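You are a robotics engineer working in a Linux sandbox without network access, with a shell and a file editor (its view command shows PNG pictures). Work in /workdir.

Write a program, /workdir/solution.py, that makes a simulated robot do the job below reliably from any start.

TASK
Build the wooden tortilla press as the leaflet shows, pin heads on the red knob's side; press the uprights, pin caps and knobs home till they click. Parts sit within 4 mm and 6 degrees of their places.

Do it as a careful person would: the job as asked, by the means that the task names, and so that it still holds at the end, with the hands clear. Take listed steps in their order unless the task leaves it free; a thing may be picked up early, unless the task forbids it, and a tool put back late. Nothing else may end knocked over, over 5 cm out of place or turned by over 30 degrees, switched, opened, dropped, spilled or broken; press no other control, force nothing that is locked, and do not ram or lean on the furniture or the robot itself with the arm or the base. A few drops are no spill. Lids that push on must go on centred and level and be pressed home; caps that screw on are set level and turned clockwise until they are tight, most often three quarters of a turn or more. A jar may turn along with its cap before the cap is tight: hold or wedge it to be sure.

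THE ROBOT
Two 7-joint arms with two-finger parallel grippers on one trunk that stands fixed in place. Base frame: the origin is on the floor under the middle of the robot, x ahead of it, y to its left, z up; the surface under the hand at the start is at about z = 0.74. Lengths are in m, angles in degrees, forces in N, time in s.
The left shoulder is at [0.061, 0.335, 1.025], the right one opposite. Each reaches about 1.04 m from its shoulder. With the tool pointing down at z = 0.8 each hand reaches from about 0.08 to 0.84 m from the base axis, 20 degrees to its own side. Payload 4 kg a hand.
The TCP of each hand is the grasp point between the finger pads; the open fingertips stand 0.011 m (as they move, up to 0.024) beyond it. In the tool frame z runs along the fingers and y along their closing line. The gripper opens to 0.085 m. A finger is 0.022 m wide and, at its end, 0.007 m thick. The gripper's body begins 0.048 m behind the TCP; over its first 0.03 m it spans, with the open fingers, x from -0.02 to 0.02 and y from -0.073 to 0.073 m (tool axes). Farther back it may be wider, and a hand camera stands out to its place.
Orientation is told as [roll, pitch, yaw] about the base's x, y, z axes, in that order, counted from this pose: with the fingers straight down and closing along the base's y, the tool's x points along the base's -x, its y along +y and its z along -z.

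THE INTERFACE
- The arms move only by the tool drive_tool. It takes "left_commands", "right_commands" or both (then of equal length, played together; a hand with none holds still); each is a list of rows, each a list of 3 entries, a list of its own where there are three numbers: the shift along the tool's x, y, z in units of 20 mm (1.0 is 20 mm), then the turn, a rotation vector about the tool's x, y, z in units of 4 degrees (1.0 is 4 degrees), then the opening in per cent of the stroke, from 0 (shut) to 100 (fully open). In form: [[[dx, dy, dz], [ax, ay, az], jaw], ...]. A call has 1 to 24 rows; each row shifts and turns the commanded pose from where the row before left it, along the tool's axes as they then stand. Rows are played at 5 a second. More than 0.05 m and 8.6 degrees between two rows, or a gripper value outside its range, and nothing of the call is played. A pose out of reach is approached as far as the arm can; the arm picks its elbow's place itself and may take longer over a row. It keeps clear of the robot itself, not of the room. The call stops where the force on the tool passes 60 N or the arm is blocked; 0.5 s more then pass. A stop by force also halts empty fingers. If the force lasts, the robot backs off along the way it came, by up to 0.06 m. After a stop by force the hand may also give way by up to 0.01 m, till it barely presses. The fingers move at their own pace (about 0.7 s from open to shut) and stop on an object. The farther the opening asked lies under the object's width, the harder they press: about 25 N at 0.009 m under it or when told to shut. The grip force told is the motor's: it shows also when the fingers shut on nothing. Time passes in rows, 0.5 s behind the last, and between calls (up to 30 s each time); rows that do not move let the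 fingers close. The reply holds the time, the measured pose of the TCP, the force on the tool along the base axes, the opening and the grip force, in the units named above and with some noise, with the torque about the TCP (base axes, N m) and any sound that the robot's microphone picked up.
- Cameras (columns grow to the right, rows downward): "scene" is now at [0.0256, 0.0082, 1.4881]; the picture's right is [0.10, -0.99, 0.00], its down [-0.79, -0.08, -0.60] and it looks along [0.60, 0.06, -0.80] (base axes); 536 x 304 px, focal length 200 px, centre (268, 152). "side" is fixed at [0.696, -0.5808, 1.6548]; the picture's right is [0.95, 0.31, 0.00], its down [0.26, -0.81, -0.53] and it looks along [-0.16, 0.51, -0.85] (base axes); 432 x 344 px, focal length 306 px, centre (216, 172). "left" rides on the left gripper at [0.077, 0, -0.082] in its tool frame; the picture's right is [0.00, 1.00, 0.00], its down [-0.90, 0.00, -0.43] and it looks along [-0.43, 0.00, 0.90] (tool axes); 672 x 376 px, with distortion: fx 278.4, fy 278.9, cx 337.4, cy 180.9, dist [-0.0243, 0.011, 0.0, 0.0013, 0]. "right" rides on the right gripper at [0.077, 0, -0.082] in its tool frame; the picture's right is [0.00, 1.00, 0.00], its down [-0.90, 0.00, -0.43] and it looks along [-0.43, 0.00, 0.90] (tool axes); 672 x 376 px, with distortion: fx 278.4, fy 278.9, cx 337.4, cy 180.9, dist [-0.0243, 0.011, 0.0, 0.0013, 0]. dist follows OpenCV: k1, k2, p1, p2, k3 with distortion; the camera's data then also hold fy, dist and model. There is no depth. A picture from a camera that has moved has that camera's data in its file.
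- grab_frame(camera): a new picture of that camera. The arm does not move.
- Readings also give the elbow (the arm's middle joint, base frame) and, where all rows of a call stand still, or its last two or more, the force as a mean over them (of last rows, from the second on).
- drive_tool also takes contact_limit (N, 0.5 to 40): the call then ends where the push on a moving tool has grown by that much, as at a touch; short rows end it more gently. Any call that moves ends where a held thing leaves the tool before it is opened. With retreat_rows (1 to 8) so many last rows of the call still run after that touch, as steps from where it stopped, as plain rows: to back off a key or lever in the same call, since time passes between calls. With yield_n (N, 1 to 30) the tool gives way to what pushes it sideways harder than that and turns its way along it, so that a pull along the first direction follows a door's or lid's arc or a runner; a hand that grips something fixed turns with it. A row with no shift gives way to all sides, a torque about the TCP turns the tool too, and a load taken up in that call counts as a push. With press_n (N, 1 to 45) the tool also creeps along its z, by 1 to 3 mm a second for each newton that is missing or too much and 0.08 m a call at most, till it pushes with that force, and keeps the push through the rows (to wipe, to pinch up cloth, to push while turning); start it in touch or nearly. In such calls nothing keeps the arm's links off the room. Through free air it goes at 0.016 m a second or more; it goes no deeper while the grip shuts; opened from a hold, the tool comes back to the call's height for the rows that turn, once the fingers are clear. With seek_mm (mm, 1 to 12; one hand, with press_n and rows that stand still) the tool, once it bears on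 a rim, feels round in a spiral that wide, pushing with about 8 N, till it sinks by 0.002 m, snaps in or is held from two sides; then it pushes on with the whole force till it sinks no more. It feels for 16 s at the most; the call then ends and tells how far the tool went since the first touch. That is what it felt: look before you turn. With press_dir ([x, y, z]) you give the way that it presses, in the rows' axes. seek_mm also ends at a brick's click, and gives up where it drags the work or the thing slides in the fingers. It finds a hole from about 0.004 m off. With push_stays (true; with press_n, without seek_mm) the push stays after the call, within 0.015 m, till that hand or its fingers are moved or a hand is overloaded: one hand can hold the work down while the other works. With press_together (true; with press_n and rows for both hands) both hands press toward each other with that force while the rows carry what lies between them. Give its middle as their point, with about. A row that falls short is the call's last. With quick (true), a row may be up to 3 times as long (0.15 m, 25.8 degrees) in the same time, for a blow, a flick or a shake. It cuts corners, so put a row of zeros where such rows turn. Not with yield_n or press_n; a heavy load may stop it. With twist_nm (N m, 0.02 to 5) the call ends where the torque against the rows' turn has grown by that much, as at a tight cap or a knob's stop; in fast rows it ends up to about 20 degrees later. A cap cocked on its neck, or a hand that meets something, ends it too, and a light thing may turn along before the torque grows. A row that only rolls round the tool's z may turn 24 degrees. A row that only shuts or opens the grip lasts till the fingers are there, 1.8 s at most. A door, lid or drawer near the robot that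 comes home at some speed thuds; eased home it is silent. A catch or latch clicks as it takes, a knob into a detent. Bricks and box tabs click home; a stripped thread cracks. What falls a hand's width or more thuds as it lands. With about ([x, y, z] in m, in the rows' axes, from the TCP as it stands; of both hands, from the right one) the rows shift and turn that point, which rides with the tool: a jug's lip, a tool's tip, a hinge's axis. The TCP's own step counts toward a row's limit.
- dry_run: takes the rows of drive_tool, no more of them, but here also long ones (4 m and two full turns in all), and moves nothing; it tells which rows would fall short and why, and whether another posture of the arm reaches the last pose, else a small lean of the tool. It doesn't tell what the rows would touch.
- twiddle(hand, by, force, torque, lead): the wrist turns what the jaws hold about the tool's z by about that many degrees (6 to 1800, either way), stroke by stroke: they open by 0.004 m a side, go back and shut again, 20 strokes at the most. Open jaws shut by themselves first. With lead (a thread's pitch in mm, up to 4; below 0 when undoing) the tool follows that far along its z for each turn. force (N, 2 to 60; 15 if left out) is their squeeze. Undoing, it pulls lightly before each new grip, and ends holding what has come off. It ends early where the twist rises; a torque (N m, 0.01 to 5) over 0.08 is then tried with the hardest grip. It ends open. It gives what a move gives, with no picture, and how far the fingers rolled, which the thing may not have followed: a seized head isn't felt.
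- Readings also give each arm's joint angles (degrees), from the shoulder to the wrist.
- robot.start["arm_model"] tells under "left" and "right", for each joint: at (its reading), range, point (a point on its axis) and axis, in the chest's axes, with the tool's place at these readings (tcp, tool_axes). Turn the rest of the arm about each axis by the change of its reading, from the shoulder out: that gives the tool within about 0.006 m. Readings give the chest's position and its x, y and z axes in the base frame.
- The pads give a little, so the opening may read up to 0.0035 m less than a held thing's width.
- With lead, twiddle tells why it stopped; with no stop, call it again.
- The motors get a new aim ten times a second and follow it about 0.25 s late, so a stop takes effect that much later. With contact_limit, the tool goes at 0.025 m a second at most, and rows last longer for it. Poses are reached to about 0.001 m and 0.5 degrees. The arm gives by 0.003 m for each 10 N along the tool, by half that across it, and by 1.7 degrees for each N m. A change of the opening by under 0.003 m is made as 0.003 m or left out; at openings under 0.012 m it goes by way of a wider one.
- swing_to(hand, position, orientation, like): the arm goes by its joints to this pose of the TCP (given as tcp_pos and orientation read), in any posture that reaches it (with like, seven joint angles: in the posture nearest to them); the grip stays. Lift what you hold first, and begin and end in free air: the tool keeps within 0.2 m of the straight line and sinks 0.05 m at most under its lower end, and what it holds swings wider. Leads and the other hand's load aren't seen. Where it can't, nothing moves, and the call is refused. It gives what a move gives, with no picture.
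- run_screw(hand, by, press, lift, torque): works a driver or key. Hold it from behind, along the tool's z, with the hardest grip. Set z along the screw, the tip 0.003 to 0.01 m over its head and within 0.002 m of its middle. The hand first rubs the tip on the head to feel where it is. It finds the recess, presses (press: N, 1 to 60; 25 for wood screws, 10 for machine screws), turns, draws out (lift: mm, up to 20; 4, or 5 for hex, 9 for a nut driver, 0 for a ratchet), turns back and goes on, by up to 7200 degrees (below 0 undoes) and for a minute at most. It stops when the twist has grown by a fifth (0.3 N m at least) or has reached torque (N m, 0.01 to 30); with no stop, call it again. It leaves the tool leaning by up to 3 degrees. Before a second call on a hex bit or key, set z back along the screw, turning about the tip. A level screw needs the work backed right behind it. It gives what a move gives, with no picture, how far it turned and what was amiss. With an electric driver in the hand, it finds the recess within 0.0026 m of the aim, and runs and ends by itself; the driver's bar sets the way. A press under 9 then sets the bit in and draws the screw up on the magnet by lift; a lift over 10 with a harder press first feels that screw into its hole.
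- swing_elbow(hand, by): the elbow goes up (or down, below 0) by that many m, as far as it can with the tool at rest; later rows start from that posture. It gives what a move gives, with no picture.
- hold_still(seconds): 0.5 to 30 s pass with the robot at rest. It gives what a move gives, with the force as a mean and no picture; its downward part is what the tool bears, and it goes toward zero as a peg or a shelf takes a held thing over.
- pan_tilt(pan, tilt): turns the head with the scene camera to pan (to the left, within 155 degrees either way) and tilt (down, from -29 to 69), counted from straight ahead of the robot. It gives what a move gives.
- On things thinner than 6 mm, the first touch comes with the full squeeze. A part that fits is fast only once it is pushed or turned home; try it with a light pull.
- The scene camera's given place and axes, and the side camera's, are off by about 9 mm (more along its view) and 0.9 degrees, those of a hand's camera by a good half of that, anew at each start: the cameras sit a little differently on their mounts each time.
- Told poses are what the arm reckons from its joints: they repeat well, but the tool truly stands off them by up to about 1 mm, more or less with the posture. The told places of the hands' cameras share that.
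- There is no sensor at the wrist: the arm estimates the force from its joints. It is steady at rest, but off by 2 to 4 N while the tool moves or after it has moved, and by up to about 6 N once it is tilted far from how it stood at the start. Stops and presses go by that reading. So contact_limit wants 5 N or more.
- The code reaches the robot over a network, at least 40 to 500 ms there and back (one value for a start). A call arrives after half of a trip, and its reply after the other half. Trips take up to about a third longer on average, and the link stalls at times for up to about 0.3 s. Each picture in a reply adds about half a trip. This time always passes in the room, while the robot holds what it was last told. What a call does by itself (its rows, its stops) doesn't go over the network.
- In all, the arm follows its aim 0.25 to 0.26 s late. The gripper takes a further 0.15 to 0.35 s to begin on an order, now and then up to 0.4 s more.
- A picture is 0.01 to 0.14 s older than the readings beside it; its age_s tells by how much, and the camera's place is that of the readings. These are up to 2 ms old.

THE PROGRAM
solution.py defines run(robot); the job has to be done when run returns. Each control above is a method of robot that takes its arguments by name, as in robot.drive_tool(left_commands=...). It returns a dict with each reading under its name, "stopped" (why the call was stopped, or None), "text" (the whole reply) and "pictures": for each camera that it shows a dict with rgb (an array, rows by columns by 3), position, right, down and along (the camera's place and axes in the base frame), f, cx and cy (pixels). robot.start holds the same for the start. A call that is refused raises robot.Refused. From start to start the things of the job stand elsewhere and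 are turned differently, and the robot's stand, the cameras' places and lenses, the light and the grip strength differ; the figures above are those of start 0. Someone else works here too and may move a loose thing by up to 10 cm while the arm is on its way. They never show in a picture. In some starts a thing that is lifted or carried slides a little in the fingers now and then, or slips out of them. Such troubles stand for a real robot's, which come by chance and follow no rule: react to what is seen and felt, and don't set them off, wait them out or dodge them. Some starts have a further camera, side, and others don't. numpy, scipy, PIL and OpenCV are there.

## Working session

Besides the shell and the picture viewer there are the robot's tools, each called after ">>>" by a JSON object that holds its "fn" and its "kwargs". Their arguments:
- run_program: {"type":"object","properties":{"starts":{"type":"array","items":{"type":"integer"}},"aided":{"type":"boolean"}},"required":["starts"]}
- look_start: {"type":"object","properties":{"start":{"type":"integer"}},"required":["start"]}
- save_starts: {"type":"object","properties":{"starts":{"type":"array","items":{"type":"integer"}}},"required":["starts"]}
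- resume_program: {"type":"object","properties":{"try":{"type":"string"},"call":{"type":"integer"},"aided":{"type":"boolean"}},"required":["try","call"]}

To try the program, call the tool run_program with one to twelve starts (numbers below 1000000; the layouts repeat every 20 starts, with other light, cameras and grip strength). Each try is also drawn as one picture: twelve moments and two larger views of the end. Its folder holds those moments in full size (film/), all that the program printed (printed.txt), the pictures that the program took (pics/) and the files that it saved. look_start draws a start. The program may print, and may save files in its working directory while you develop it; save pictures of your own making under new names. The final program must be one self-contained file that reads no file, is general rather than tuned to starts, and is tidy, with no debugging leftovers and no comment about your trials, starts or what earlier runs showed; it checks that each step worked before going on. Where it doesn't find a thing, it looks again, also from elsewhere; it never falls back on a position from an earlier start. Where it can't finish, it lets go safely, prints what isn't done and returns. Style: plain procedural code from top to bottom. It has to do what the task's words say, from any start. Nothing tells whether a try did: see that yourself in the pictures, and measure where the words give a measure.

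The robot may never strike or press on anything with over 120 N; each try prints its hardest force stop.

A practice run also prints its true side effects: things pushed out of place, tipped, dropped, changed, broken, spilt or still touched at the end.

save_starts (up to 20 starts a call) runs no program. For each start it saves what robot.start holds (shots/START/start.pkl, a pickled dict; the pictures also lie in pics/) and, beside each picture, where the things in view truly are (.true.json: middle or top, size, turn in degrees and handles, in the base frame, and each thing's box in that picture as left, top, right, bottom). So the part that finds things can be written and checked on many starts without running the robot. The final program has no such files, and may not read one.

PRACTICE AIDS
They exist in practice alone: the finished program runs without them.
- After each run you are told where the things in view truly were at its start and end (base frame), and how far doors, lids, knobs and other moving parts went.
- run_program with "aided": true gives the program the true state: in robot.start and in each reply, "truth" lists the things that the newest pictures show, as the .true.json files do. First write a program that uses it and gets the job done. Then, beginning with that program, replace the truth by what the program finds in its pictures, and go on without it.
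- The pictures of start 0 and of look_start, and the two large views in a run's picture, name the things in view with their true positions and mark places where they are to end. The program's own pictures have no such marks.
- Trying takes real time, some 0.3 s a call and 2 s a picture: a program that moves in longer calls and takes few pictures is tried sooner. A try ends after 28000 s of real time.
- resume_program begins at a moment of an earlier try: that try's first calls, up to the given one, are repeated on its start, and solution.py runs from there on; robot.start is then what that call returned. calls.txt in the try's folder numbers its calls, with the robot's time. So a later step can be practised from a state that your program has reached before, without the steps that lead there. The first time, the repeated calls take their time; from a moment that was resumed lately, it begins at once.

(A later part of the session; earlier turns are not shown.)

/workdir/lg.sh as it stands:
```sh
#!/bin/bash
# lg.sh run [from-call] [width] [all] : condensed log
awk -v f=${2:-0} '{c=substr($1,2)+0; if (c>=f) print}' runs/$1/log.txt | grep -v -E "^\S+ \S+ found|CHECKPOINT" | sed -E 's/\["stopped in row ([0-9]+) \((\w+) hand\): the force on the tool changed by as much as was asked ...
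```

```bash
cd /workdir; cat p5_c_task.py
```

```text
# ---------------------------------------------------------------- taking, laying down and sliding

ARM_GIVE = 0.0005     # m for each N
MOST_TROUBLES = 9     # in a row
TROUBLES = (RuntimeError, ValueError, LookupError, cv2.error)
PECKS = 0.0012 * np.array([(0, 0), (0, 0), (1, 0), (-1, 0), (0, 1), (0, -1), (2, 0), (-2, 0), (0, 0)])


def actual_grasp(hand):
    return {**NOW[hand + " grasp"], "pose": inv(HELD[hand][1])}


def bounds(view, name, pose):
    pixels = project(view, carry(pose, shape(name)["corners"]))[0]
    return np.array([pixels.min(0), pixels.max(0)])


def grip_freedom(hand, shifts=0.001, degrees=1.5):
    """A held part slides between the pads, and turns about their closing line."""
    return freedom((shifts, 0.0005, shifts), (0.6, degrees, 0.6), tool(hand)[:3, :3])


def slid_pose(hand, views):
    """The quality and the pose of the held part's best fit. That it has slid in the fingers is believed only
    where that fits clearly better."""
    (name, grip), here = HELD[hand], views[0]["tools"][hand]
    starts = [here @ shift(x, 0, z) @ turn(EY, angle) @ grip for x, z in [(0, 0), *circle(0.006, 6)] for angle in (-12, 0, 12)]
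    kept = refit(name, views, world(), [here @ grip], grip_freedom(hand))
    slid = refit(name, views, world(), starts, grip_freedom(hand, 0.003, 6))
    return slid if slid[0] > (1.22 if kind(name) in ROUND else 1.05) * kept[0] else kept


def check_grip(hand, view):
    """Finds out from the picture how the part sits in the fingers now. Where it seems to have slid,
    the other hand's camera is asked too."""
    (name, grip), here = HELD[hand], view["tools"][hand]
    check_hold(hand)
    quality, pose = refit(name, [view], world(), [here @ grip], grip_freedom(hand))
    dbg("grip", name, quality, *grip_change(here, grip, pose))
    better, slid = slid_pose(hand, [view]) if quality < 0.6 else (quality, pose)
    if better > max(SEEN, quality + 0.08) and np.abs(bounds(view, name, slid) - bounds(view, name, pose)).max() > 3:
        dbg("grip again", name, better, *grip_change(here, grip, slid))
        across = look_across(hand)
        if across:
            quality, pose = slid_pose(hand, [view, across])
            dbg("grip across", name, quality, *grip_change(here, grip, pose), across["id"])
        elif better > quality + 0.25:
            quality, pose = better, slid
    if quality > 0.25:
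        HELD[hand] = name, inv(here) @ pose


def open_up(hand):
    """Opens the empty fingers as far as there is room, out of the camera's way."""
    maps = ground()
    set_jaws(hand, next((wide for wide in (STROKE, 0.06, 0.04) if np.isfinite(crowding(maps, tool(hand)[None], wide)[0])), gap(hand)))


def sight(hand, name=None, free=ON_TABLE):
    """Takes a picture, and corrects from it the poses of what the hand holds and of the named part."""
    view = snap(hand)
    if hand in HELD:
        check_grip(hand, view)
    need(name is None or confirm(name, [view], free=free, least=0.3), f"the {name} isn't where it was")
    dbg("sight", view["id"], truth_of(name), truth_of(HELD.get(hand, [None])[0]))
    return view


def feel(hand, goal, limit=7):
    """Moves gently to the goal or to the first touch; tells how far short it stopped."""
    slide(hand, goal, 0.005, contact_limit=limit)
    return apart(tool(hand), goal)[0]


def rise(hand, by=HOVER):
    slide(hand, within_reach(hand, moved(tool(hand), by * EZ), 0, 0.73), 0.02)


def close_on(choice, sequels):
    """Brings the hand down around the part, in a posture that also suits one of the sequels of poses, and shuts it.
    Returns the tool's pose in the part's frame."""
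    name, hand = choice["name"], choice["hand"]
    dbg("take", name, hand, "cost", choice["cost"], "lean", lean_of(choice["grasp"]["pose"]), lean_of(choice["tool"]), "open", choice["opening"], choice.get("layover") is not None)
    offset = inv(PARTS[name]) @ choice["tool"]
    park(OTHER[hand])
    need(any(go(hand, [moved(choice["tool"], HOVER * EZ), choice["tool"], *sequel]) for sequel in sequels),
         f"the {hand} arm can't get to the {name}")
    set_jaws(hand, choice["opening"])
    sight(hand, name)
    goal = PARTS[name] @ offset
    settle(hand, moved(goal, 0.035 * EZ))
    need(feel(hand, goal) < 0.0025, f"the fingers met something beside the {name}")
    settle(hand, goal)
    set_jaws(hand, 0)
    NOW[hand + " grasp"] = choice["grasp"]
    dbg("shut", gap(hand), NOW[hand + "_gripper_force"], F(hand))
    need(holds_on(hand), f"the fingers missed the {name}")
    return offset


def carryings(choice, goal):
    """The paths along which the tool may carry the part to its goal."""
    name, hand, maps = choice["name"], choice["hand"], ground(choice["name"])
    offset, lifted = inv(PARTS[name]) @ choice["tool"], moved(choice["tool"], HOVER * EZ)
    (waiting, inmost), = at_goal(hand, name, [{**choice["grasp"], "pose": offset}], goal, maps)[1]
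    cloud = np.vstack([*hand_cloud(choice["grasp"]["width"]), carry(inv(offset), part_cloud(name))])
    paths = [flight(hand, lifted, moved(waiting, 0.025 * EZ), long_way, maps, cloud) for long_way in (False, True)]
    return [[lifted, *path, waiting, inmost] for path in paths if path]


def take(choice, sequels=()):
    name, hand = choice["name"], choice["hand"]
    NOW["choice"] = choice
    HELD[hand] = name, inv(close_on(choice, [*sequels, []]))
    NOW[hand + " origin"] = PARTS.pop(name)
    rise(hand)
    sight(hand)


def release(hand, opening, back=(0, 0, 0)):
    """Opens the fingers, draws them back by the shift and takes them up; returns the part's name."""
    name, grip = HELD.pop(hand)
    note(name, tool(hand) @ grip)
    set_jaws(hand, opening)
    if np.any(back):
        slide(hand, moved(tool(hand), back), 0.01)
    rise(hand)
    return name


def lay_down(hand, first=()):
    """Lays the held part down in the first of these poses that the hand can manage; else on any free place,
    or back where it came from. Where the fingers stand out under it, it is let go just over the place."""
    park(OTHER[hand])
    name, maps = load(hand), ground(load(hand))
    places = layovers(name, maps)
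    for pose, drop in [(p, 0) for p in [*first, *places, NOW[hand + " origin"]]] + [(p, z) for z in (0.004, 0.009) for p in places]:
        (cost,), ((goal,),), (opening,) = at_rest(hand, name, [actual_grasp(hand)], moved(pose, drop * EZ), RELEASE_ROOM, maps)
        resting = goal @ HELD[hand][1]
        if np.isfinite(cost) and go(hand, [moved(goal, 0.03 * EZ), goal], maps):
            check_grip(hand, snap(hand))
            feel(hand, moved(resting @ inv(HELD[hand][1]), -0.0005 * EZ), 5)
            release(hand, opening)
            note(name, moved(resting, -drop * EZ))
            sight(hand, name)
            return
    need(False, f"there is no place to lay the {name} down")


def push_direction(hand, direction):
    return list(tool(hand)[:3, :3].T @ direction)


def reach_for(name, face, most, by=(0, 0, 0), hands=HANDS):
    """Takes the fingertips of one of the hands over a face of the part, looks at it once more and shuts them.
    Returns the hand and its pose on the face, in the part's frame."""
    maps = ground()
    options = [(cost, hand, pose) for hand in hands for pose, cost in zip(*pokes(hand, face, maps, most, by))]
    for _, hand, pose in sorted(options, key=lambda o: o[0])[:24:2]:
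        if OTHER[hand] in hands:
            park(OTHER[hand])
        near = moved(pose, 0.015 * face[:3, 2])
        if go(hand, [moved(near, 0.03 * EZ), near, moved(pose, by)], maps):
            dbg("poke", name, hand, lean_of(pose), _)
            offset = inv(PARTS[name]) @ pose
            open_up(hand)
            sight(hand, *(("base", ON_BASE) if name in BUILT else (name,)))
            set_jaws(hand, 0)
            return hand, offset
    need(False, f"no hand can get to the {name}")


def top_of(name):
    spot = carry(PARTS[name], EZ * PIN_HEAD / 2) if name in PIN_SHAFT else middle_of(name)
    return frame(at=np.append(spot[:2], height_at(heights({name: PARTS[name]}), spot)))


def touch_top(name, most, by=(0, 0, 0)):
    """Sets the shut fingertips of a hand on top of the part; returns the hand."""
    hand, offset = reach_for(name, top_of(name), most, by)
    slide(hand, moved(PARTS[name] @ offset, 0.01 * EZ))
    need(feel(hand, moved(PARTS[name] @ offset, -0.005 * EZ), 5) < 0.01, f"the fingers met something above the {name}")
    return hand


def follow_up(hand, name, by):
    """Lifts the hand from a part that it slid, and looks where the part is now."""
    rise(hand, 0.07)
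    note(name, moved(PARTS[name], by))
    open_up(hand)
    starts = [moved(PARTS[name], -share * by) for share in (0, 0.1, 0.2, 0.35)]
    need(confirm(name, [snap(hand)], starts, ON_TABLE, 0.6), f"the {name} didn't slide as it should")


def drag(name, by):
    """Slides a light part over the table, with the shut fingertips pressed on its top."""
    dbg("drag", name, by)
    hand = touch_top(name, 45, by)
    pressing = {"press_n": 8, "press_dir": push_direction(hand, -EZ)}
    drive(hand, [], rest=3, **pressing)
    slide(hand, moved(tool(hand), by), 0.005, **pressing)
    follow_up(hand, name, by)


def draw_base_near():
    """If the base's far end is hard to reach, pulls the base nearer by a pair of its mortises or by an upright."""
    far = carry(PARTS["base"], shape("base")["corners"])[:, 0].max()
    ways = [np.array([-x, y, 0]) for x in np.arange(far - 0.67, 0.025, -0.015) for y in (0, 0.012, -0.012, 0.03, -0.03)]
    ways = clear_slides("base", ways) if far > 0.72 and not HELD else []
    handles = ["base"] + [name for name in HOME if kind(name) in ("cheek", "post")] if ways else []
    choice = min((easiest(name, ((0.0018, 0),) if name == "base" else PICK_ROOM) for name in handles),
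                 key=lambda c: c["cost"], default={"cost": np.inf})
    if np.isfinite(choice["cost"]):
        hand = choice["hand"]
        close_on(choice, [[moved(choice["tool"], ways[0])]])
        start = tool(hand)
        slide(hand, moved(start, ways[0]), 0.005, contact_limit=30)
        by = (tool(hand) - start)[:3, 3] * (1, 1, 0)
        dbg("pulled", ways[0], by, F(hand))
        set_jaws(hand, choice["opening"])
        follow_up(hand, "base", by)


def loose_parts():
    return [name for name in PARTS if name not in BUILT and name not in FLOORED]


def turn_up(choice):
    """Turns the lever up from its side: it is set on one edge, past its balance, and wiped over by the upper finger."""
    name, hand = choice["name"], choice["hand"]
    up = np.sign(PARTS[name][2, 0])
    edge = np.array([-0.012 * up, 0, -0.013])
    take(choice)
    maps = ground(name)
    for pose in layovers(name, maps):
        tipped, back = pose @ frame(at=edge) @ turn(EY, -40 * up) @ frame(at=-edge), 0.035 * up * pose[:3, 0]
        courses = np.array([[moved(tipped, back), tipped]])
        (cost,), ((_, goal),), (opening,) = holds(hand, name, [actual_grasp(hand)], courses, RELEASE_ROOM[:2], maps)
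        if np.isfinite(cost) and go(hand, [moved(goal, 0.03 * EZ), goal, moved(goal, back)], maps):
            feel(hand, moved(goal, -0.0005 * EZ), 5)
            release(hand, opening, back)
            note(name, pose)
            sight(hand, name)
            return
    need(False, f"there is no room to turn the {name} up")


def set_aside(name):
    """Lays the part on a free place, if it can be grasped."""
    choice = easiest(name)
    if np.isfinite(choice["cost"]):
        take(choice)
        lay_down(choice["hand"])
    return np.isfinite(choice["cost"])


def unblock(name, goal):
    """Where no grasp serves: turns the lever up, lays elsewhere what lies close to the part or to its goal, or nudges the part."""
    choice = easiest(name)
    if name == "lever" and np.isfinite(choice["cost"]) and not choice["grasp"]["final"]:
        return turn_up(choice)
    spots, near = (goal[None, :3, 3], 0.15) if np.isfinite(choice["cost"]) else (carry(PARTS[name], part_cloud(name)), 0.04)
    others = [(clearance(other, carry(inv(PARTS[other]), spots)).min(), other) for other in loose_parts() if other != name]
    if not any(set_aside(other) for distance, other in sorted(others) if distance < near):
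        ways = clear_slides(name, 0.04 * slide_ways(name))
        need(ways, f"the {name} can't be grasped")
        drag(name, ways[len(ways) // 2])


def on_base(name):
    """Whether the part lies on the base, or leans on it."""
    points = carry(inv(PARTS["base"]) @ PARTS[name], part_cloud(name))
    return ((np.abs(points) < shape("base")["size"] / 2)[:, :2].all(1) & (points[:, 2] > -0.003)).mean() > 0.1


def fetch(part, goal, extra):
    """Gets a part of this kind into a hand, gripped so that it can go to its goal."""
    for _ in range(6):
        names = [name for name in loose_parts() if kind(name) == part]
        need(names, f"no {part} is found")
        choice = min((plan(name, goal, extra) for name in names), key=lambda o: (o["cost"] - 9 * on_base(o["name"]), o["pick"]))
        (cost, by), name = min((best_slide(name), name) for name in names) if choice["pick"] > 2.5 else ((np.inf, None), None)
        if cost + 2 < choice["pick"]:
            drag(name, np.array(by))
        elif np.isinf(choice["cost"]):
            unblock(choice["name"], goal)
        elif choice["layover"] is None:
            return take(choice, carryings(choice, goal))
        else:
            take(choice)
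            lay_down(choice["hand"], [choice["layover"]])
    need(False, f"no good grip on a {part} is found")


# ---------------------------------------------------------------- the steps of the leaflet

def seating(part, seat, host="base"):
    return {"part": part, "seat": seat, "host": host}


PIN_STEPS = {"long pin": seating("long pin", shift(CHEEK_X + 0.009, SLOT_Y, CHEEK_HOLE) @ turn(EY, 90)),
             "short pin": seating("short pin", shift(POST_X + 0.009, -SLOT_Y, POST_HOLE) @ turn(EY, 90))}


def pair(part, x, y):
    """The steps for two uprights, the farther one first."""
    return [seating(part, shift(side * x, y, 0)) for side in sorted((1, -1), key=lambda s: -s * PARTS["base"][0, 0])]


def leaflet_steps():
    return (pair("cheek", CHEEK_X, SLOT_Y)
            + [seating("plate", np.eye(4)),
               PIN_STEPS["long pin"],
               seating("cap", shift(0, 0, -2 * CHEEK_X - 0.018) @ turn(EY, 180), "long pin"),
               seating("red knob", frame(at=PLATE_PEG), "plate")]
            + pair("post", POST_X, -SLOT_Y)
            + [seating("lever", shift(0, -SLOT_Y, POST_HOLE)),
               PIN_STEPS["short pin"],
               seating("cap", shift(0, 0, -2 * POST_X - 0.018) @ turn(EY, 180), "short pin"),
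               seating("green knob", frame(at=LEVER_PEG), "lever")])


def goal_of(job):
    return PARTS[job["host"]] @ job["seat"]


def bring(job):
    """Takes the held part over its place. Returns the hand, and notes in the job the part's turn about its axis,
    how far short of home the fingers must stop, and their opening for letting go."""
< truncated lines 332-359 >
...ght(hand, "base", ON_BASE)
    settle(hand, moved(tool_for(hand, job, out + 0.005), 0.02 * EZ))
    settle(hand, tool_for(hand, job, out + 0.005))
    view = sight(hand)
    need(confirm("base", [view], free=FINE, least=0.3), "the base isn't where it was")
    if job["host"] in HINGED:
        confirm_hinged(job["host"], [view])
    settle(hand, tool_for(hand, job, out + 0.003))


def short_of_home(name, job):
    """How far the part stands out from its place, how far it is off to the side, and by how many degrees it is askew."""
    off = inv(goal_of(job)) @ world()[name]
    if name in HINGED:
        hole = np.array([0, SLOT_Y, CHEEK_HOLE]) * (name == "plate")
        return off[2, 3], np.linalg.norm((carry(off, hole) - hole)[:2]), apart(off, np.eye(4))[1]
    return off[2, 3], np.linalg.norm(off[:2, 3]), np.degrees(np.arccos(min(off[2, 2], 1)))


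def press(hand, direction, push, **options):
    drive(hand, [], rest=8, press_n=push, press_dir=push_direction(hand, direction), **options)


def line_up_across(hand, job):
    """Corrects how the held part stands to its place, by a picture of both from each of the hands."""
    name, host, view = load(hand), job["host"], snap(hand)
    across = look_across(hand)
    if across:
        pose = slid_pose(hand, [view, across])[1]
        across["sway"] = freedom((0.002,) * 3, (0.3,) * 3)
        groups = [([name], grip_freedom(hand)), (list(with_riders(host, PARTS[host])), ON_BASE)]
        poses, found = fit([view, across], {**world(), name: pose}, groups, (6, 5, 4, 3, 2, 2, 1.5, 1.5))
        dbg("across", name, found.ravel(), *grip_change(tool(hand), HELD[hand][1], poses[name]), (np.array(apart(PARTS[host], poses[host])) * (1000, 1)).round(1), across["id"])
        if (found[:, 0] > 0.35 * found[:, 1]).all():
            HELD[hand] = name, inv(view["tools"][hand]) @ poses[name]
            note(host, poses[host])
        dbg("now", rel(job, hand), truth_of(host), truth_of(name))


def is_in(hand, job):
    """Whether the held part is as far in its place as the fingers may take it. One that has clicked is home."""
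    if NOW["clicked"]:
        HELD[hand] = load(hand), inv(tool(hand)) @ goal_of(job) @ job["spin"]
    return short_of_home(load(hand), job)[0] < job["short"] + 0.004


def on_rim(hand, job):
    return short_of_home(load(hand), job)[0] > 0.7 * travel(load(hand))


def follow_base(hand, shifts=()):
    """How well a new picture shows the base where it was, or moved by one of the shifts; there it is noted."""
    quality, pose = refit("base", [snap(hand)], world(), [moved(PARTS["base"], by) for by in (0 * EZ, *shifts)], ON_BASE)
    if len(shifts) and quality > SEEN:
        note("base", pose)
    return quality


def comes_out(hand, job, quality):
    """Draws the held part out of its place again. If the base no longer shows with about that quality where
    it was, it has come along: then the part sits fast, and is put back."""
    start, outward = tool(hand), goal_of(job)[:3, 2]
    first = 0.015 * (1 + outward[2])
    way = max(travel(load(hand)) + 0.01 - short_of_home(load(hand), job)[0], first)
    slide(hand, moved(start, first * outward), 0.005)
    free = quality < 0.35 or follow_base(hand) > 0.6 * quality
    slide(hand, moved(start, way * outward * free), 0.01)
    return free


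def get_in(hand, job):
    """Slides the held part into its place as far as the fingers may go. Where it catches, the other hand's camera
    has a look; then it is tried a little to the sides, first along the line of sight, and at last in a spiral.
    It is drawn out again unless it went in."""
    name, inward, aside = load(hand), -goal_of(job)[:3, 2], np.zeros(3)
    across = unit(np.cross(inward, goal_of(job)[:3, 3] - (tool(hand) @ MOUNT[hand])[:3, 3]))
    for attempt, peck in enumerate(PECKS):
        if attempt == 1:
            slide(hand, moved(tool(hand), -0.005 * inward * on_rim(hand, job)), rest=2)
            line_up_across(hand, job)
        if attempt and on_rim(hand, job):
            aside = peck @ [np.cross(across, inward), across]
            settle(hand, moved(tool_for(hand, job, travel(name) + 0.003), aside))
        feel(hand, moved(tool_for(hand, job, job["short"] - 0.001), aside))
        dbg("felt", rel(job, hand), F(hand))
        check_hold(hand)
        if not is_in(hand, job) and (attempt or not on_rim(hand, job)):
            press(hand, inward, 10, **({"seek_mm": 4} if attempt == len(PECKS) - 1 else {}))
            dbg("pressed", rel(job, hand), F(hand))
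        if is_in(hand, job):
            break
    quality = follow_base(hand)
    dbg("base check", name, quality)
    if quality < 0.3:
        quality = follow_base(hand, [*np.column_stack([circle(0.009, 6), np.zeros(6)]), *np.outer((0.015, 0.03), inward * (1, 1, 0))])
        dbg("base followed", quality, truth_of("base"))
    went_in = is_in(hand, job) and (NOW["clicked"] or quality > 0.25 and short_of_home(name, job)[1] < 0.005)
    need(went_in or not comes_out(hand, job, quality), f"the {name} doesn't go into its place")


def leave(hand, job):
    """Lets go of the part in its place, and looks how it sits there; returns its name."""
    outward = goal_of(job)[:3, 2]
    name = release(hand, job["opening"], outward * min(travel(load(hand)) + 0.005 - job["short"], 0.03) * (outward[2] < 0.5))
    BUILT[name] = inv(PARTS["base"]) @ PARTS[name]
    look_over(hand, name, job)
    return name


def seated(name, job, out=0.0):
    """The part's pose when it is true to its place, but stands so far out."""
    off = inv(goal_of(job)) @ PARTS[name]
    yaw = np.degrees(np.arctan2(off[1, 0], off[0, 0]))
    return goal_of(job) @ shift(0, 0, out) @ turn(EZ, yaw if kind(name) in ROUND else 180 * round(yaw / 180))


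def look_over(hand, name, job):
    """Finds out from a picture how the part sits in its place."""
    open_up(hand)
    out = short_of_home(name, job)[0]
    left_at, out = PARTS[name] @ shift(0, 0, max(-out, 0)), max(out, 0) * (name not in HINGED and not NOW["clicked"])
    note(name, seated(name, job, out))
    view = sight(hand, "base", ON_BASE)
    if job["host"] in HINGED:
        confirm_hinged(job["host"], [view])
    free = freedom((0.002, 0.002, 0.0003 if name in HINGED else 0.002), (0.3, 0.3, 1.5), PARTS[name][:3, :3])
    need(confirm(name, [view], [seated(name, job, out), left_at], free, 0.33), f"the {name} isn't in its place")
    dbg("sits", name, rel(job, None, name), truth_of(name))


def plug(job, name):
    """An upright or a knob: set in its place and pressed till it clicks."""
    if name is None:
        hand = bring(job)
        line_up(hand, job)
        get_in(hand, job)
        press(hand, -EZ, 36)
        dbg("pressed home", rel(job, hand), F(hand))
        name = leave(hand, job)
    if not NOW["clicked"]:
        hand = touch_top(name, 30)
        press(hand, -EZ, 44)
        rise(hand)
        note(name, seated(name, job))
        look_over(hand, name, job)
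    return name


def lay_in(job, name):
    """The plate or the lever: laid between its uprights, with its hole in line with theirs."""
    if name is None:
        hand = bring(job)
        line_up(hand, job)
        get_in(hand, job)
        name = leave(hand, job)
    return name


def end_face(name):
    """The outer end of a pin's head or of a cap."""
    return PARTS[name] @ shift(0, 0, shape(name)["corners"][:, 2].max())


def push_end(name, job, hands=HANDS):
    """Pushes a pin or a cap gently towards home with the shut fingertips, and stays there; returns the hand."""
    hand, offset = reach_for(name, end_face(name), 90, hands=hands)
    slide(hand, moved(PARTS[name] @ shift(0, 0, 0.015) @ offset, 0.01 * EZ))
    settle(hand, PARTS[name] @ shift(0, 0, 0.006) @ offset)
    feel(hand, seated(name, job, -0.001) @ offset)
    note(name, seated(name, job, (inv(goal_of(job)) @ tool(hand) @ inv(offset))[2, 3]))
    dbg("pushed", rel(job, None, name), F(hand))
    return hand


def leave_end(hand, name):
    slide(hand, moved(tool(hand), 0.01 * PARTS[name][:3, 2]))
    rise(hand)


def run_through(job, name):
    """A pin: led through the holes, then pushed up to its head."""
    if name is None:
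        hand = bring(job)
        line_up(hand, job)
        get_in(hand, job)
        name = leave(hand, job)
    hand = push_end(name, job)
    leave_end(hand, name)
    look_over(hand, name, job)
    return name


def shift_both(shifts):
    count = int(max(np.linalg.norm(by) for by in shifts.values()) / 0.002) + 2
    act("drive_tool", **{hand + "_commands": [[list(tool(hand)[:3, :3].T @ by / count / 0.02), [0, 0, 0], jaw(hand)]] * count
                         + still_rows(hand, 2) for hand, by in shifts.items()})


def squeeze(hand, inward):
    """Presses both hands towards each other, ever harder, till a click is heard; then eases them off together."""
    resting = {h: force(h) for h in HANDS}
    sunk = {h: np.zeros(3) for h in HANDS}
    for push in (14, 22, 29, 36, 42, 46, 46):
        shifts = {h: ARM_GIVE * (force(h) - resting[h] + push * inward * (1 if h == hand else -1)) for h in HANDS}
        shift_both(shifts)
        sunk = {h: sunk[h] + shifts[h] for h in HANDS}
        dbg("squeeze", push, *[(F(h), (sunk[h] * 1000).round(1), tool(h)[:3, 3]) for h in HANDS])
        if NOW["clicked"] or NOW["stopped"]:
            break
    shift_both({h: -sunk[h] for h in HANDS})
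    dbg("eased", *[(F(h), tool(h)[:3, 3]) for h in HANDS])


def cap_pin(job, name):
    """A cap: pushed on the pin's end till it clicks, while the other hand backs the pin's head."""
    host = job["host"]
    if name is None:
        hand = bring(job)
        sight(hand)
        push_end(host, PIN_STEPS[host], [OTHER[hand]])
        line_up(hand, job)
        get_in(hand, job)
        squeeze(hand, -goal_of(job)[:3, 2])
        leave_end(OTHER[hand], host)
        name = leave(hand, job)
    if not NOW["clicked"]:
        hand = OTHER[push_end(host, PIN_STEPS[host])]
        push_end(name, job, [hand])
        squeeze(hand, -goal_of(job)[:3, 2])
        leave_end(OTHER[hand], host)
        leave_end(hand, name)
        look_over(hand, name, job)
    return name


METHODS = {"cheek": plug, "post": plug, "red knob": plug, "green knob": plug, "plate": lay_in, "lever": lay_in,
           "long pin": run_through, "short pin": run_through, "cap": cap_pin}


def occupant(job):
    """The part that already stands in the step's place, home or not."""
    for name in [name for name in PARTS if kind(name) == job["part"] and name not in HOME]:
        out, aside, askew = short_of_home(name, job)
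        if name in HINGED:
            if abs(out) < 0.003 and aside < 0.0018 and askew < 2:
                return name
        elif -0.003 < out < travel(name) - 0.004 and aside < 0.004 and askew < 8:
            return name
    return None


def carry_out(job):
    need(job["host"] in PARTS, f"the {job['host']} isn't found")
    for hand in list(HELD):
        if (kind(load(hand)) != job["part"] or occupant(job)
                or np.isinf(at_goal(hand, load(hand), [actual_grasp(hand)], goal_of(job), ground(load(hand)))[0][0])):
            lay_down(hand)
    draw_base_near()
    name = occupant(job)
    for other in [other for other in BUILT if other not in HOME]:
        del BUILT[other]
    if name is not None:
        BUILT[name] = inv(PARTS["base"]) @ PARTS[name]
    elif not HELD:
        for other in [other for other in loose_parts() if kind(other) != job["part"] and on_base(other)]:
            set_aside(other)
        extra = dict.fromkeys(HANDS, 0.0)
        for hand in HANDS if job["part"] == "cap" else ():
            crossed = ARM[hand]["side"] * goal_of(job)[1, 2] < -0.4
            extra[hand] = min(pokes(OTHER[hand], end_face(job["host"]), ground())[1], default=np.inf) + 10 * crossed
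        fetch(job["part"], goal_of(job), extra)
    NOW["clicked"] = False
    name = METHODS[job["part"]](job, name)
    need(occupant(job) == name and short_of_home(name, job)[0] < 0.003, f"the {name} isn't fully in its place")
    if name not in HINGED:
        note(name, seated(name, job))
    HOME.append(name)


# ---------------------------------------------------------------- the whole job

def clear_hands():
    """Lifts both hands from the work; fingers that hold no known part open first."""
    for hand in HANDS:
        if hand in HELD and not holds_on(hand):
            LOST[load(hand)] = tool(hand) @ HELD[hand][1]
            del HELD[hand]
        if tool(hand)[2, 3] < TABLE["z"] + 0.16:
            if hand not in HELD and gap(hand) > 0.004 and NOW[hand + "_gripper_force"] > 5:
                set_jaws(hand, gap(hand) + 0.008)
            rise(hand, 0.03 if hand in HELD else 0.07)


def recover(troubles):
    """Makes ready for a new attempt after so many troubles in a row. A part that nothing holds in its place yet is
    doubted. The one that gave trouble is mostly laid down, and looked at anew."""
    if HOME and HOME[-1] in (*HINGED, *PIN_SHAFT) and len(BUILT) == len(HOME):
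        HOME.pop()
    clear_hands()
    offset, was = 0.03 * (troubles % 3 - 1), PARTS["base"]
    for hand in list(HELD):
        take_stock(offset)
        if troubles % 3 == 2 or troubles == 1 and apart(was, PARTS["base"])[0] > 0.01:
            return
        lay_down(hand)
    if FAILED and FAILED[-1]["name"] not in BUILT:
        forget(FAILED[-1]["name"])
    take_stock(offset)


def stand_down():
    """Lays down what the hands still hold, and takes them away from the work."""
    clear_hands()
    for hand in list(HELD):
        lay_down(hand)
    for hand in HANDS:
        park(hand)


def run(robot):
    NOW.update(robot.start, robot=robot)
    load_arms(robot.start)
    steps, furthest, troubles, shaken = [], 0, 0, False
    dbg(dev_start(robot, steps))
    while len(HOME) < max(len(steps), 1) and troubles < MOST_TROUBLES:
        try:
            if not steps:
                get_bearings(0.03 * ((troubles + 1) % 3 - 1))
                steps = leaflet_steps()
            elif shaken:
                recover(troubles)
            dbg("STEP", len(HOME), steps[len(HOME)]["part"])
            checkpoint("step", steps=steps)
            carry_out(steps[len(HOME)])
            shaken = False
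        except (*TROUBLES, robot.Refused) as trouble:
            print("Trouble:", trouble)
            dbg("TROUBLE", trouble, "" if type(trouble) is RuntimeError else __import__("traceback").format_exc())
            troubles, shaken = troubles + 1, True
            FAILED.extend(filter(None, [NOW.pop("choice", None)]))
        if len(HOME) > furthest:
            furthest, troubles = len(HOME), 0
            FAILED.clear()
    try:
        stand_down()
    except (*TROUBLES, robot.Refused) as trouble:
        print("Trouble:", trouble)
    left = [job["part"] for job in steps[len(HOME):]] if steps else ["everything"]
    print("Not done: " + ", ".join(left) if left else "The press is built.")
```

```bash
cd /workdir; ./lg.sh 034_start79 200 260 1 | head -150
```

```text
[200 308s/52] base check cheek 1 0.8722
[201 310s/52] {'press_n': 36} ['heard: snap']
[201 310s/52] pressed home [-0. -0. -0.8] [1. -0.1] [-4. -3.4 36.8]
[206 316s/52] confirm base 0.8345 [0.1 0. ]
[206 316s/52] sight 33 base err [-0.3 -0.6 -0.5] tilt 0/0 
[206 316s/52] confirm cheek 1 0.7348 [0.7 1.1]
[206 316s/52] sits cheek 1 [0.6 0.1 0.4] [1. -0.1] cheek 1 err [-0.5 -0.1 -0. ] tilt 1/0
[206 316s/52] STEP 2 plate
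[206 316s/52] take plate right cost 0.8082 lean 30 30 open 0.038 False
[211 323s/53] confirm plate 0.5857 [1.2 0. ]
[211 323s/53] sight 34 plate err [-0.1 1.3 -0.1] tilt 0/0 
[219 334s/53] shut 0.024 35.8 [-0.4 -0.3 -0.6]
[222 337s/53] grip plate 0.6679 [-0.2 0.3 -0.2] [0. 0.1 0.3]
[222 337s/53] sight 35 plate err [-0. 0.8 0.2] tilt 0/0
[222 337s/53] bring plate 0.2885 0.032 30
[226 342s/53] grip plate 0.7091 [-0.2 0.1 0.1] [-0. 0.2 0.1]
[226 342s/53] confirm base 0.7035 [2.2 0. ]
[226 342s/53] sight 36 base err [-1.6 1.1 -0.5] tilt 0/0 plate err [0.6 0.8 -0.6] tilt 0/1
[234 351s/54] grip plate 0.6771 [0. -0.1 -0.1] [-0. -0.1 0. ]
[234 351s/54] sight 37 plate err [0.1 0.5 0.2] tilt 0/1
[234 351s/54] confirm base 0.6224 [0.9 0.1]
[238 357s/54] felt [-0.1 1.1 -0.2] [0. -0.2 -0.1] [0. 2. -3.]
[240 358s/54] base check plate 0.4499
[245 364s/54] confirm base 0.6725 [1. 0.4]
[245 364s/54] sight 39 base err [-2.2 0.7 -0.8] tilt 0/0 
[245 364s/54] confirm plate 0.6928 [0.2 0.3]
[245 364s/54] sits plate [-0. 0.2 0.1] [0.2 -0.2 -0. ] plate err [-0.1 1.1 -0.2] tilt 0/0
[245 364s/54] STEP 3 long pin
[245 364s/55] take long pin right cost 1.524 lean 52 52 open 0.036 False
[247 377s/57] swing_to {'hand': 'right'} []
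[252 382s/58] confirm long pin 0.5473 [0.6 0. ]
[252 382s/58] sight 40 long pin err [-0.1 0.8 0.2] tilt 0/180 
[260 394s/58] shut 0.0216 35.5 [-0.2 0. -4.3]
[263 396s/58] grip long pin 0.5644 [0. 0.4 0. ] [0.2 -0.5 0.2]
[263 396s/59] sight 41 long pin err [-0.6 0.8 -0.4] tilt 0/180
[263 396s/59] bring long pin 1.1192 0.03 40
[267 403s/59] grip long pin 0.5372 [0. 0.1 -0. ] [-0. -0.2 -0. ]
[267 403s/60] confirm base 0.702 [2.7 0.4]
[267 403s/60] sight 42 base err [-0.5 -1.3 -0.3] tilt 0/0 long pin err [-0.6 0.2 0.5] tilt 90/90
[274 411s/60] grip long pin 0.793 [-0.3 0. 0. ] [0.1 0.5 0.1]
[274 411s/60] sight 43 long pin err [-0.6 0. -0.3] tilt 89/91
[274 411s/60] confirm base 0.6567 [0.6 0.1]
[277 416s/60] {'contact_limit': 7} [touch 12]
[277 416s/60] felt [-0.8 -0.2 56.8] [0.2 -0.1] [0.6 -1.2 1.3]
[278 418s/60] pressed [-0.7 -0.5 35.1] [0.1 -0.4] [-0.5 1.5 -2.1]
[284 427s/63] REFUSED swing_to it found no way there; nothing moved
[285 427s/63] REFUSED swing_to it found no way there; nothing moved
[286 427s/63] REFUSED swing_to it found no way there; nothing moved
[287 427s/63] REFUSED swing_to it found no way there; nothing moved
[288 434s/63] swing_to {'hand': 'left'} []
[289 434s/63] REFUSED swing_to it found no way there; nothing moved
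[290 434s/63] REFUSED swing_to it found no way there; nothing moved
[291 434s/63] REFUSED swing_to it found no way there; nothing moved
[292 434s/63] REFUSED swing_to it found no way there; nothing moved
[293 434s/63] REFUSED swing_to it found no way there; nothing moved
[294 434s/63] REFUSED swing_to it found no way there; nothing moved
[295 434s/63] REFUSED swing_to it found no way there; nothing moved
[296 434s/63] REFUSED swing_to it found no way there; nothing moved
[302 445s/63] swing_to {'hand': 'left'} []
[304 448s/65] across long pin [64. 80. 241. 715.] [-0.2 -0.1 0.5] [0.1 -0.7 0.1] [2. 0.7] 45
[304 448s/65] now [-0.7 -0.6 35.2] [0.2 -0.3] base err [-4.2 8.1 -0.1] tilt 0/0 long pin err [0.7 -0.5 0.6] tilt 90/90
[305 451s/65] felt [-0.8 0.3 13. ] [-0. 0.4] [0.6 4.5 -1.7]
[307 452s/65] base check long pin 0.2518
[309 453s/66] base followed 0.6106 base err [-1.4 -0.8 0.1] tilt 0/0
[313 459s/66] TROUBLE the long pin doesn't go into its place 
[327 477s/67] swing_to {'hand': 'left'} []
[331 480s/68] confirm base 0.7673 [0.9 1.3]
[337 491s/68] grip long pin 0.2634 [-0.5 0. -0.5] [0. 0.7 0. ]
[337 491s/69] grip again long pin 0.6806 [-5.8 0.1 3.7] [0. 14.5 0.1]
[344 501s/71] grip across long pin 0.8003 [-1.9 -0.3 0.5] [-0.2 8.9 -0.2] 53
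[349 508s/71] confirm long pin 0.5889 [0.8 0.4]
[349 508s/71] sight 54 long pin err [-1.3 -0.4 0. ] tilt 86/94 
[380 546s/73] confirm base 0.7681 [0.4 0.1]
[380 546s/74] confirm block 0.9441 [0.4 0.1]
[380 546s/74] confirm board 0.847 [0.2 0. ]
[380 546s/74] confirm lever 0.8703 [0.1 0.4]
[380 546s/74] confirm post 1 0.83 [0.3 0.8]
[380 546s/74] confirm post 2 0.8117 [0.4 1.3]
[380 546s/74] confirm short pin 0.8421 [0.2 1. ]
[380 546s/75] confirm cap 1 0.8381 [0.5 0.9]
[380 546s/75] confirm cap 2 0.7774 [0.6 0.4]
[380 546s/75] confirm red knob 0.7693 [0.1 1. ]
[380 546s/75] confirm green knob 0.704 [0.3 0.3]
[397 568s/77] confirm base 0.7504 [0.6 0. ]
[397 568s/77] confirm plate 0.614 [1.2 0.6]
[407 592s/78] swing_to {'hand': 'left'} []
[420 608s/81] make out long pin [0.5152 0.3002 0.7542] [0.84 0.83 0.83 0.82 0.81 0.69]
[420 608s/81] hunted long pin 0.836 long pin err [0.3 -0.2 0.1] tilt 86/94
[420 608s/81] STEP 2 plate
[420 608s/81] STEP 3 long pin
[420 608s/81] take long pin left cost 1.3926 lean 105 19 open 0.036 False
[425 615s/81] confirm long pin 0.5096 [0.1 0. ]
[425 615s/81] sight 69 long pin err [0.4 -0.1 0.1] tilt 86/94 
[433 626s/81] shut 0.0216 36.0 [-1.4 -1.9 0.6]
[434 628s/81] {} ['stopped in row 3 (left hand): the held thing left the tool; the commanded pose is now the measured one']
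[436 628s/81] TROUBLE the long pin has slipped out of the fingers 
[465 661s/84] confirm base 0.8229 [0.5 0. ]
[465 661s/84] confirm block 0.9595 [0.1 0. ]
[465 661s/85] confirm board 0.8445 [0.2 0. ]
[465 661s/85] confirm lever 0.9097 [0.1 0.1]
[465 661s/85] confirm post 1 0.8837 [0.1 0.8]
[465 661s/85] confirm post 2 0.8262 [0.7 1.6]
[465 661s/85] confirm short pin 0.7906 [0.5 0.8]
[465 661s/85] confirm cap 1 0.8505 [0.3 0.9]
[465 661s/86] confirm cap 2 0.7691 [0.6 0.1]
[465 661s/86] confirm red knob 0.7709 [0.6 0.6]
[465 661s/86] confirm green knob 0.6178 [0.4 0.6]
[482 684s/88] confirm base 0.8156 [0.5 0. ]
[482 684s/88] confirm plate 0.6458 [0.1 0.2]
[487 708s/89] swing_to {'hand': 'left'} []
[493 721s/90] swing_to {'hand': 'left'} []
[505 735s/93] make out long pin [0.6897 0.5051 0.752 ] [0.22 0.2 0.19 0.18 0.18 0.17]
[523 764s/96] make out long pin [0.4013 0.0223 0.752 ] [0. 0. 0. 0. 0. 0.]
[540 784s/100] make out long pin [0.8406 0.4965 0.752 ] [0.21 0.2 0.19 0.19 0.19 0.18]
[558 812s/103] make out long pin [0.5251 0.2436 0.758 ] [0.48 0.44 0.44 0.42 0.39 0.36]
[576 837s/108] make out long pin [0.517 0.2999 0.8047] [0.62 0.6 0.59 0.58 0.56 0.56]
[576 837s/108] hunted long pin 0.6238 long pin err [-0.3 -0.6 0. ] tilt 86/94
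[576 837s/108] STEP 2 plate
[576 837s/108] take plate right cost 0.5929 lean 0 0 open 0.038 False
[584 856s/108] confirm plate 0.6251 [0.3 0.1]
[584 856s/108] sight 101 plate err [-0.5 0.5 -0. ] tilt 0/0 
[592 867s/108] shut 0.024 36.7 [0.6 -0.7 -0.5]
[595 869s/109] grip plate 0.7525 [0.3 0.3 -0.1] [-0.3 0.1 0.2]
[595 869s/109] sight 102 plate err [-0.5 0.7 -0.4] tilt 0/0
[595 869s/109] bring plate 0.0563 0.032 0
[597 871s/109] {} ['stopped in row 4 (right hand): the held thing left the tool; the commanded pose is now the measured one']
[597 871s/109] TROUBLE the plate has slipped out of the fingers 
[628 912s/112] confirm base 0.8046 [0.3 0. ]
[628 912s/112] confirm block 0.8972 [0.3 0. ]
[628 912s/112] confirm board 0.7656 [0.4 0. ]
[628 912s/112] confirm lever 0.9294 [0.7 0.2]
[628 912s/112] confirm post 1 0.8387 [0.1 0.7]
[628 912s/112] confirm post 2 0.8003 [0.6 0.8]
[628 912s/113] confirm short pin 0.835 [0.7 0.7]
[628 912s/113] confirm cap 1 0.7681 [0.1 1.5]
[628 912s/113] confirm cap 2 0.7603 [0.7 0.1]
[628 912s/113] confirm red knob 0.7873 [0.5 0.4]
[628 912s/113] confirm green knob 0.6051 [0.6 0.6]
[628 912s/113] confirm long pin 0.7753 [0.7 0.4]
[647 937s/119] make out plate [0.8082 0.4932 0.752 ] [0.12 0.11 0.1 0.1 0.1 0.09]
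[667 969s/124] make out plate [0.5074 -0.0321 0.784 ] [0.36 0.36 0.35 0.35 0.35 0.34]
[686 998s/129] make out plate [0.6833 0.5143 0.752 ] [0.19 0.18 0.17 0.16 0.15 0.15]
[706 1030s/133] make out plate [0.5505 -0.0831 0.8654] [0.35 0.34 0.34 0.34 0.34 0.26]
[706 1030s/133] STEP 2 plate
[706 1030s/133] TROUBLE no plate is found 
```

```bash
cd /workdir; cat p5_b_see.py
```

```text
# ---------------------------------------------------------------- keeping track of things

SURVEY = {"left": ((0.55, 0.40), (0.64, 0.14), (0.45, 0.22)), "right": ((0.46, -0.08), (0.66, -0.14), (0.54, -0.36))}
OVERHEAD = frame(np.array([[0, -1, 0], [-1, 0, 0], [0, 0, -1.0]]).T)
WHOLE_TABLE = np.array([SEARCH_CORNER, SEARCH_CORNER + SEARCH_SIZE])
SMALL_PARTS = (["cheek 1", "cheek 2", "post 1", "post 2"], ["long pin", "short pin"], ["cap 1", "cap 2"],
               ["red knob"], ["green knob"])
SEEN = 0.45     # the least quality of a fit that is believed
ON_TABLE = freedom((0.003, 0.003, 0.0003), (0, 0, 4))
ON_BASE = freedom((0.003, 0.003, 0.0007), (0, 0, 1.5))
FINE = freedom((0.001, 0.001, 0.0005), (0, 0, 0.3))
SEATED = freedom((0.002, 0.002, 0.001), (0.3, 0.3, 1.5))


def middle_of(name):
    return carry(PARTS[name], shape(name)["middle"])


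def steadied(name, pose):
    """The pose of a loose part, let down on what it lies on, where it nearly is so: exactly level, or for a round
    part on its side, tipped till it lies lowest."""
    up, middle = np.abs(pose[2, :3]).argmax(), carry(pose, shape(name)["middle"])
    level = abs(pose[2, up]) > (0.99 if kind(name) in ROUND else 0.999)
    if name in BUILT or name in ("lever", "leaflet") or not (level or lies_round(name, pose)):
        return pose
    top = heights({n: p for n, p in PARTS.items() if name not in FLOORED and n != name and middle_of(n)[2] < middle[2]})
    if lies_round(name, pose):
        tips = np.radians(np.arange(-6, 6.1, 0.25))[:, None] * unit(np.cross(EZ, pose[:3, 2]))
        tries = np.array([twisted(pose, np.append(np.zeros(3), tip), middle) for tip in tips])
        sinks = headroom(cv2.erode(top, np.ones((5, 5))), tries, part_cloud(name))
        pose, sink = tries[sinks.argmax()], sinks.max()
    else:
        pose = twisted(pose, np.append(np.zeros(3), np.cross(pose[:3, up] / pose[2, up], EZ)), middle)
        sink = carry(pose, shape(name)["corners"])[:, 2].min() - height_at(top, middle)
    return moved(pose, -sink * EZ) if abs(sink) < 0.004 else pose


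def note(name, pose):
    PARTS.update(with_riders(name, pose))
    if name in BUILT:
        BUILT[name] = inv(PARTS["base"]) @ pose


def confirm(name, views, starts=None, free=None, least=SEEN):
    """Corrects the part's pose from the views; tells whether it is there at all."""
    quality, pose = refit(name, views, world(), starts or [PARTS[name]], free)
    least *= 0.75 if name in PIN_SHAFT else 1   # steel shows its edges faintly
    dbg("confirm", name, quality, (np.array(apart(PARTS[name], pose)) * (1000, 1)).round(1))
    if quality > least:
        note(name, pose if free is not None else steadied(name, pose))
    return quality > least


def confirm_hinged(name, views):
    """Corrects the pose of the plate or the lever, which have some play about their hinges."""
    hinge = shift(0, SLOT_Y * (name == "plate"), 0)
    starts = [PARTS[name] @ hinge @ turn(EZ, yaw) @ inv(hinge) for yaw in (0, -1.3, 1.3)]
    confirm(name, views, starts, freedom((0.001, 0.0004, 0.0003), (0, 0, 0.6), PARTS["base"][:3, :3]), 0.35)


def survey(offset):
    """Pictures of the whole table from above."""
    views = []
    for hand in [hand for hand in HANDS if hand not in HELD]:
        park(OTHER[hand])
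        set_jaws(hand, STROKE)
        for x, y in SURVEY[hand]:
            if go(hand, [shift(x + offset, y - offset, TABLE["z"] + 0.41) @ OVERHEAD @ inv(MOUNT[hand])]):
                views.append(snap(hand))
    return views


def collect(names, views, zone, least, **options):
    """Finds as many of the named parts as the views show well enough."""
    names = [name for name in names if name not in world()]
    while names:
        quality, name, pose = search(names, views, world(), zone, **options)
        if quality < least:
            break
        dbg("found", name, quality)
        note(name, steadied(name, pose))
        names.remove(name)
        if name in ("base", "block", "lever"):
            confirm(name, views, look_alikes(name, pose), least=least)


def work_zone():
    """The table without the end where other people's things lie."""
    zone = WHOLE_TABLE.copy()
    if "board" in PARTS:
        zone[1, 1] = PARTS["board"][1, 3] + 0.22
    return zone


def find_large(views):
    """Finds the base and the block, by one camera at a time, since the two may not agree yet."""
    for least in (0.5, 0.2):
        for own in filter(None, ([view for view in views if view["hand"] == hand] for hand in HANDS[::-1])):
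            for name in ("base", "block"):
                collect([name], own, WHOLE_TABLE, least, reaches=(16, 10, 6, 4, 3, 2), count=2)
    need("base" in PARTS, "the base isn't found")


def find_rest(views):
    for name in ("board", "plate", "lever"):
        collect([name], views, work_zone(), 0.25, count=3)
    for names in SMALL_PARTS:
        collect(names, views, work_zone(), 0.35)


def find_leaflet(views):
    """It stands behind the base, in the way of the arms."""
    zone = PARTS["base"][:2, 3] + np.array([(0.15, -0.25), (0.55, 0.25)])
    collect(["leaflet"], views, zone, 0.01, reaches=(14, 12, 10, 8, 6, 4, 3, 2), count=4)


def calibrate(views):
    """Corrects the cameras' seats on the hands together with the poses of the base and the block."""
    names = [name for name in ("base", "block") if name in PARTS]
    for reaches in [(24, 20, 16, 13, 8, 5, 3), (13, 13, 6, 4, 3, 2), (3, 2, 2, 1.5, 1.5, 1.5)]:
        groups = [([name], freedom((0.004, 0.004, 0), (0, 0, 1))) for name in names]
        PARTS.update(fit(views, PARTS, groups, reaches, freedom((0.004,) * 3, (0.6,) * 3))[0])


def get_bearings(offset):
    """Surveys the table, calibrates both cameras on the base and finds every part."""
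    views = survey(offset)
    PARTS.clear()
    find_table(views)
    find_large(views)
    calibrate(views)
    find_leaflet(views)
    find_rest(views)
    near = []
    for hand in HANDS[::-1]:
        park(OTHER[hand])
        side = ARM[hand]["side"]
        for x, y in ((0.8, 0), (0.1, -0.8 * side), (-0.3, 0.2 * side), (0.4, 0.6 * side)):
            near += filter(None, [look(hand, middle_of("base"), 0.25, unit(np.array([x, y, -1.0])))])
    calibrate(views + near)
    for name in [name for name in PARTS if name not in ("base", "block")]:
        del PARTS[name]
    for name in list(PARTS):
        confirm(name, views + near, look_alikes(name, PARTS[name]))
    find_leaflet(views + near)
    find_rest(views)
    need(all(refit("base", [view], PARTS, [PARTS["base"]], freedom((0.001,) * 3, (0, 0, 0.3)))[0] > SEEN for view in near),
         "the base isn't where it was")


def forget(name):
    if name in PARTS:
        LOST[name] = PARTS.pop(name)
    BUILT.pop(name, None)


def close_ups(name, spot):
    """Pictures of the spot from all round, from as near as suits the part."""
    distance = 0.16 + 0.6 * shape(name)["size"].max()
    hand = min(HANDS, key=lambda h: np.linalg.norm(spot - ARM[h]["shoulder"]))
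    park(OTHER[hand])
    set_jaws(hand, STROKE)
    return list(filter(None, (look(hand, spot, distance, unit(np.array([x, y, -1.0])))
                              for x, y in ((0.9, 0), (0, 0.9), (-0.7, 0), (0, -0.9)))))


def suspects(name, views, hints):
    """Places where the part may be: hints that suit the views, spots of its colour, and where it last was."""
    maps, top = [evidence(view, shape(name)["colour"], PARTS) for view in views], heights(PARTS)
    fits = sorted((judge(name, pose, views, maps, PARTS, (5, 4, 3, 2, 1.5), likely=True) for pose in hints), key=lambda f: -f[0])
    spots = [carry(pose, shape(name)["middle"]) for quality, _, pose in fits if quality > SEEN]
    spots += [np.append(middle, height_at(top, middle) + 0.012) for middle, _ in patches(views, maps, work_zone())[:4]]
    return spots + [carry(pose, shape(name)["middle"]) for pose in hints[:1]]


def hunt(names, views):
    """Looks closely at each place where a missing one of these parts may be, till none is missing."""
    missing, visited = [name for name in names if name not in PARTS], []
    hints = {name: ([LOST[name]] if name in LOST else []) + seats(name, PARTS) for name in missing}
    for spot in [spot for name in missing for spot in suspects(name, views, hints[name])]:
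        if missing and all(np.linalg.norm(spot - other) > 0.035 for other in visited):
            visited.append(spot)
            near = close_ups(missing[0], spot)
            while missing and len(near) > 1:
                quality, name, pose = max((make_out(name, near, PARTS, spot, hints[name]) for name in missing), key=lambda f: f[0])
                if quality < 0.5:
                    break
                note(name, steadied(name, pose))
                missing.remove(name)
                dbg("hunted", name, quality, truth_of(name))


def find_base(views):
    """Finds the base again, with all that is built on it: where it was, by its colour, or near where it was."""
    last = PARTS["base"]
    if not confirm("base", views, least=0.62):
        others = {name: pose for name, pose in PARTS.items() if name not in with_riders("base", last)}
        pose = search(["base"], views, others, work_zone(), reaches=(16, 10, 6, 4, 3, 2), count=3)[2]
        near = [last] + [last @ shift(x, y, 0) @ turn(EZ, yaw) for x, y in circle(0.018, 6) for yaw in (-5, 5)]
        need(confirm("base", views, near + look_alikes("base", last if pose is None else pose), least=0.42), "the base isn't found")


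def take_stock(offset):
    """Looks over the whole table again and searches for all that isn't where it was; with a full hand, only for the base."""
    views, were = survey(offset), dict(PARTS)
    find_base(views)
    for name in set(HINGED) & set(HOME):
        confirm_hinged(name, views)
    if HELD:
        return
    for name in [name for name in PARTS if name not in ("base", "leaflet") and name not in BUILT]:
        if not confirm(name, views, least=0.6 if name in PIN_SHAFT else 0.42):
            forget(name)
    find_large(views)
    for name in [name for name in BUILT if name not in HOME]:
        near = close_ups(name, middle_of(name))
        confirm("base", near, free=ON_BASE)
        if not confirm(name, near, [PARTS[name], were[name]], SEATED):
            forget(name)
    collect(["board"], views, work_zone(), 0.25, count=3)
    for names in (["plate"], ["lever"], *SMALL_PARTS):
        hunt(names, views)
```

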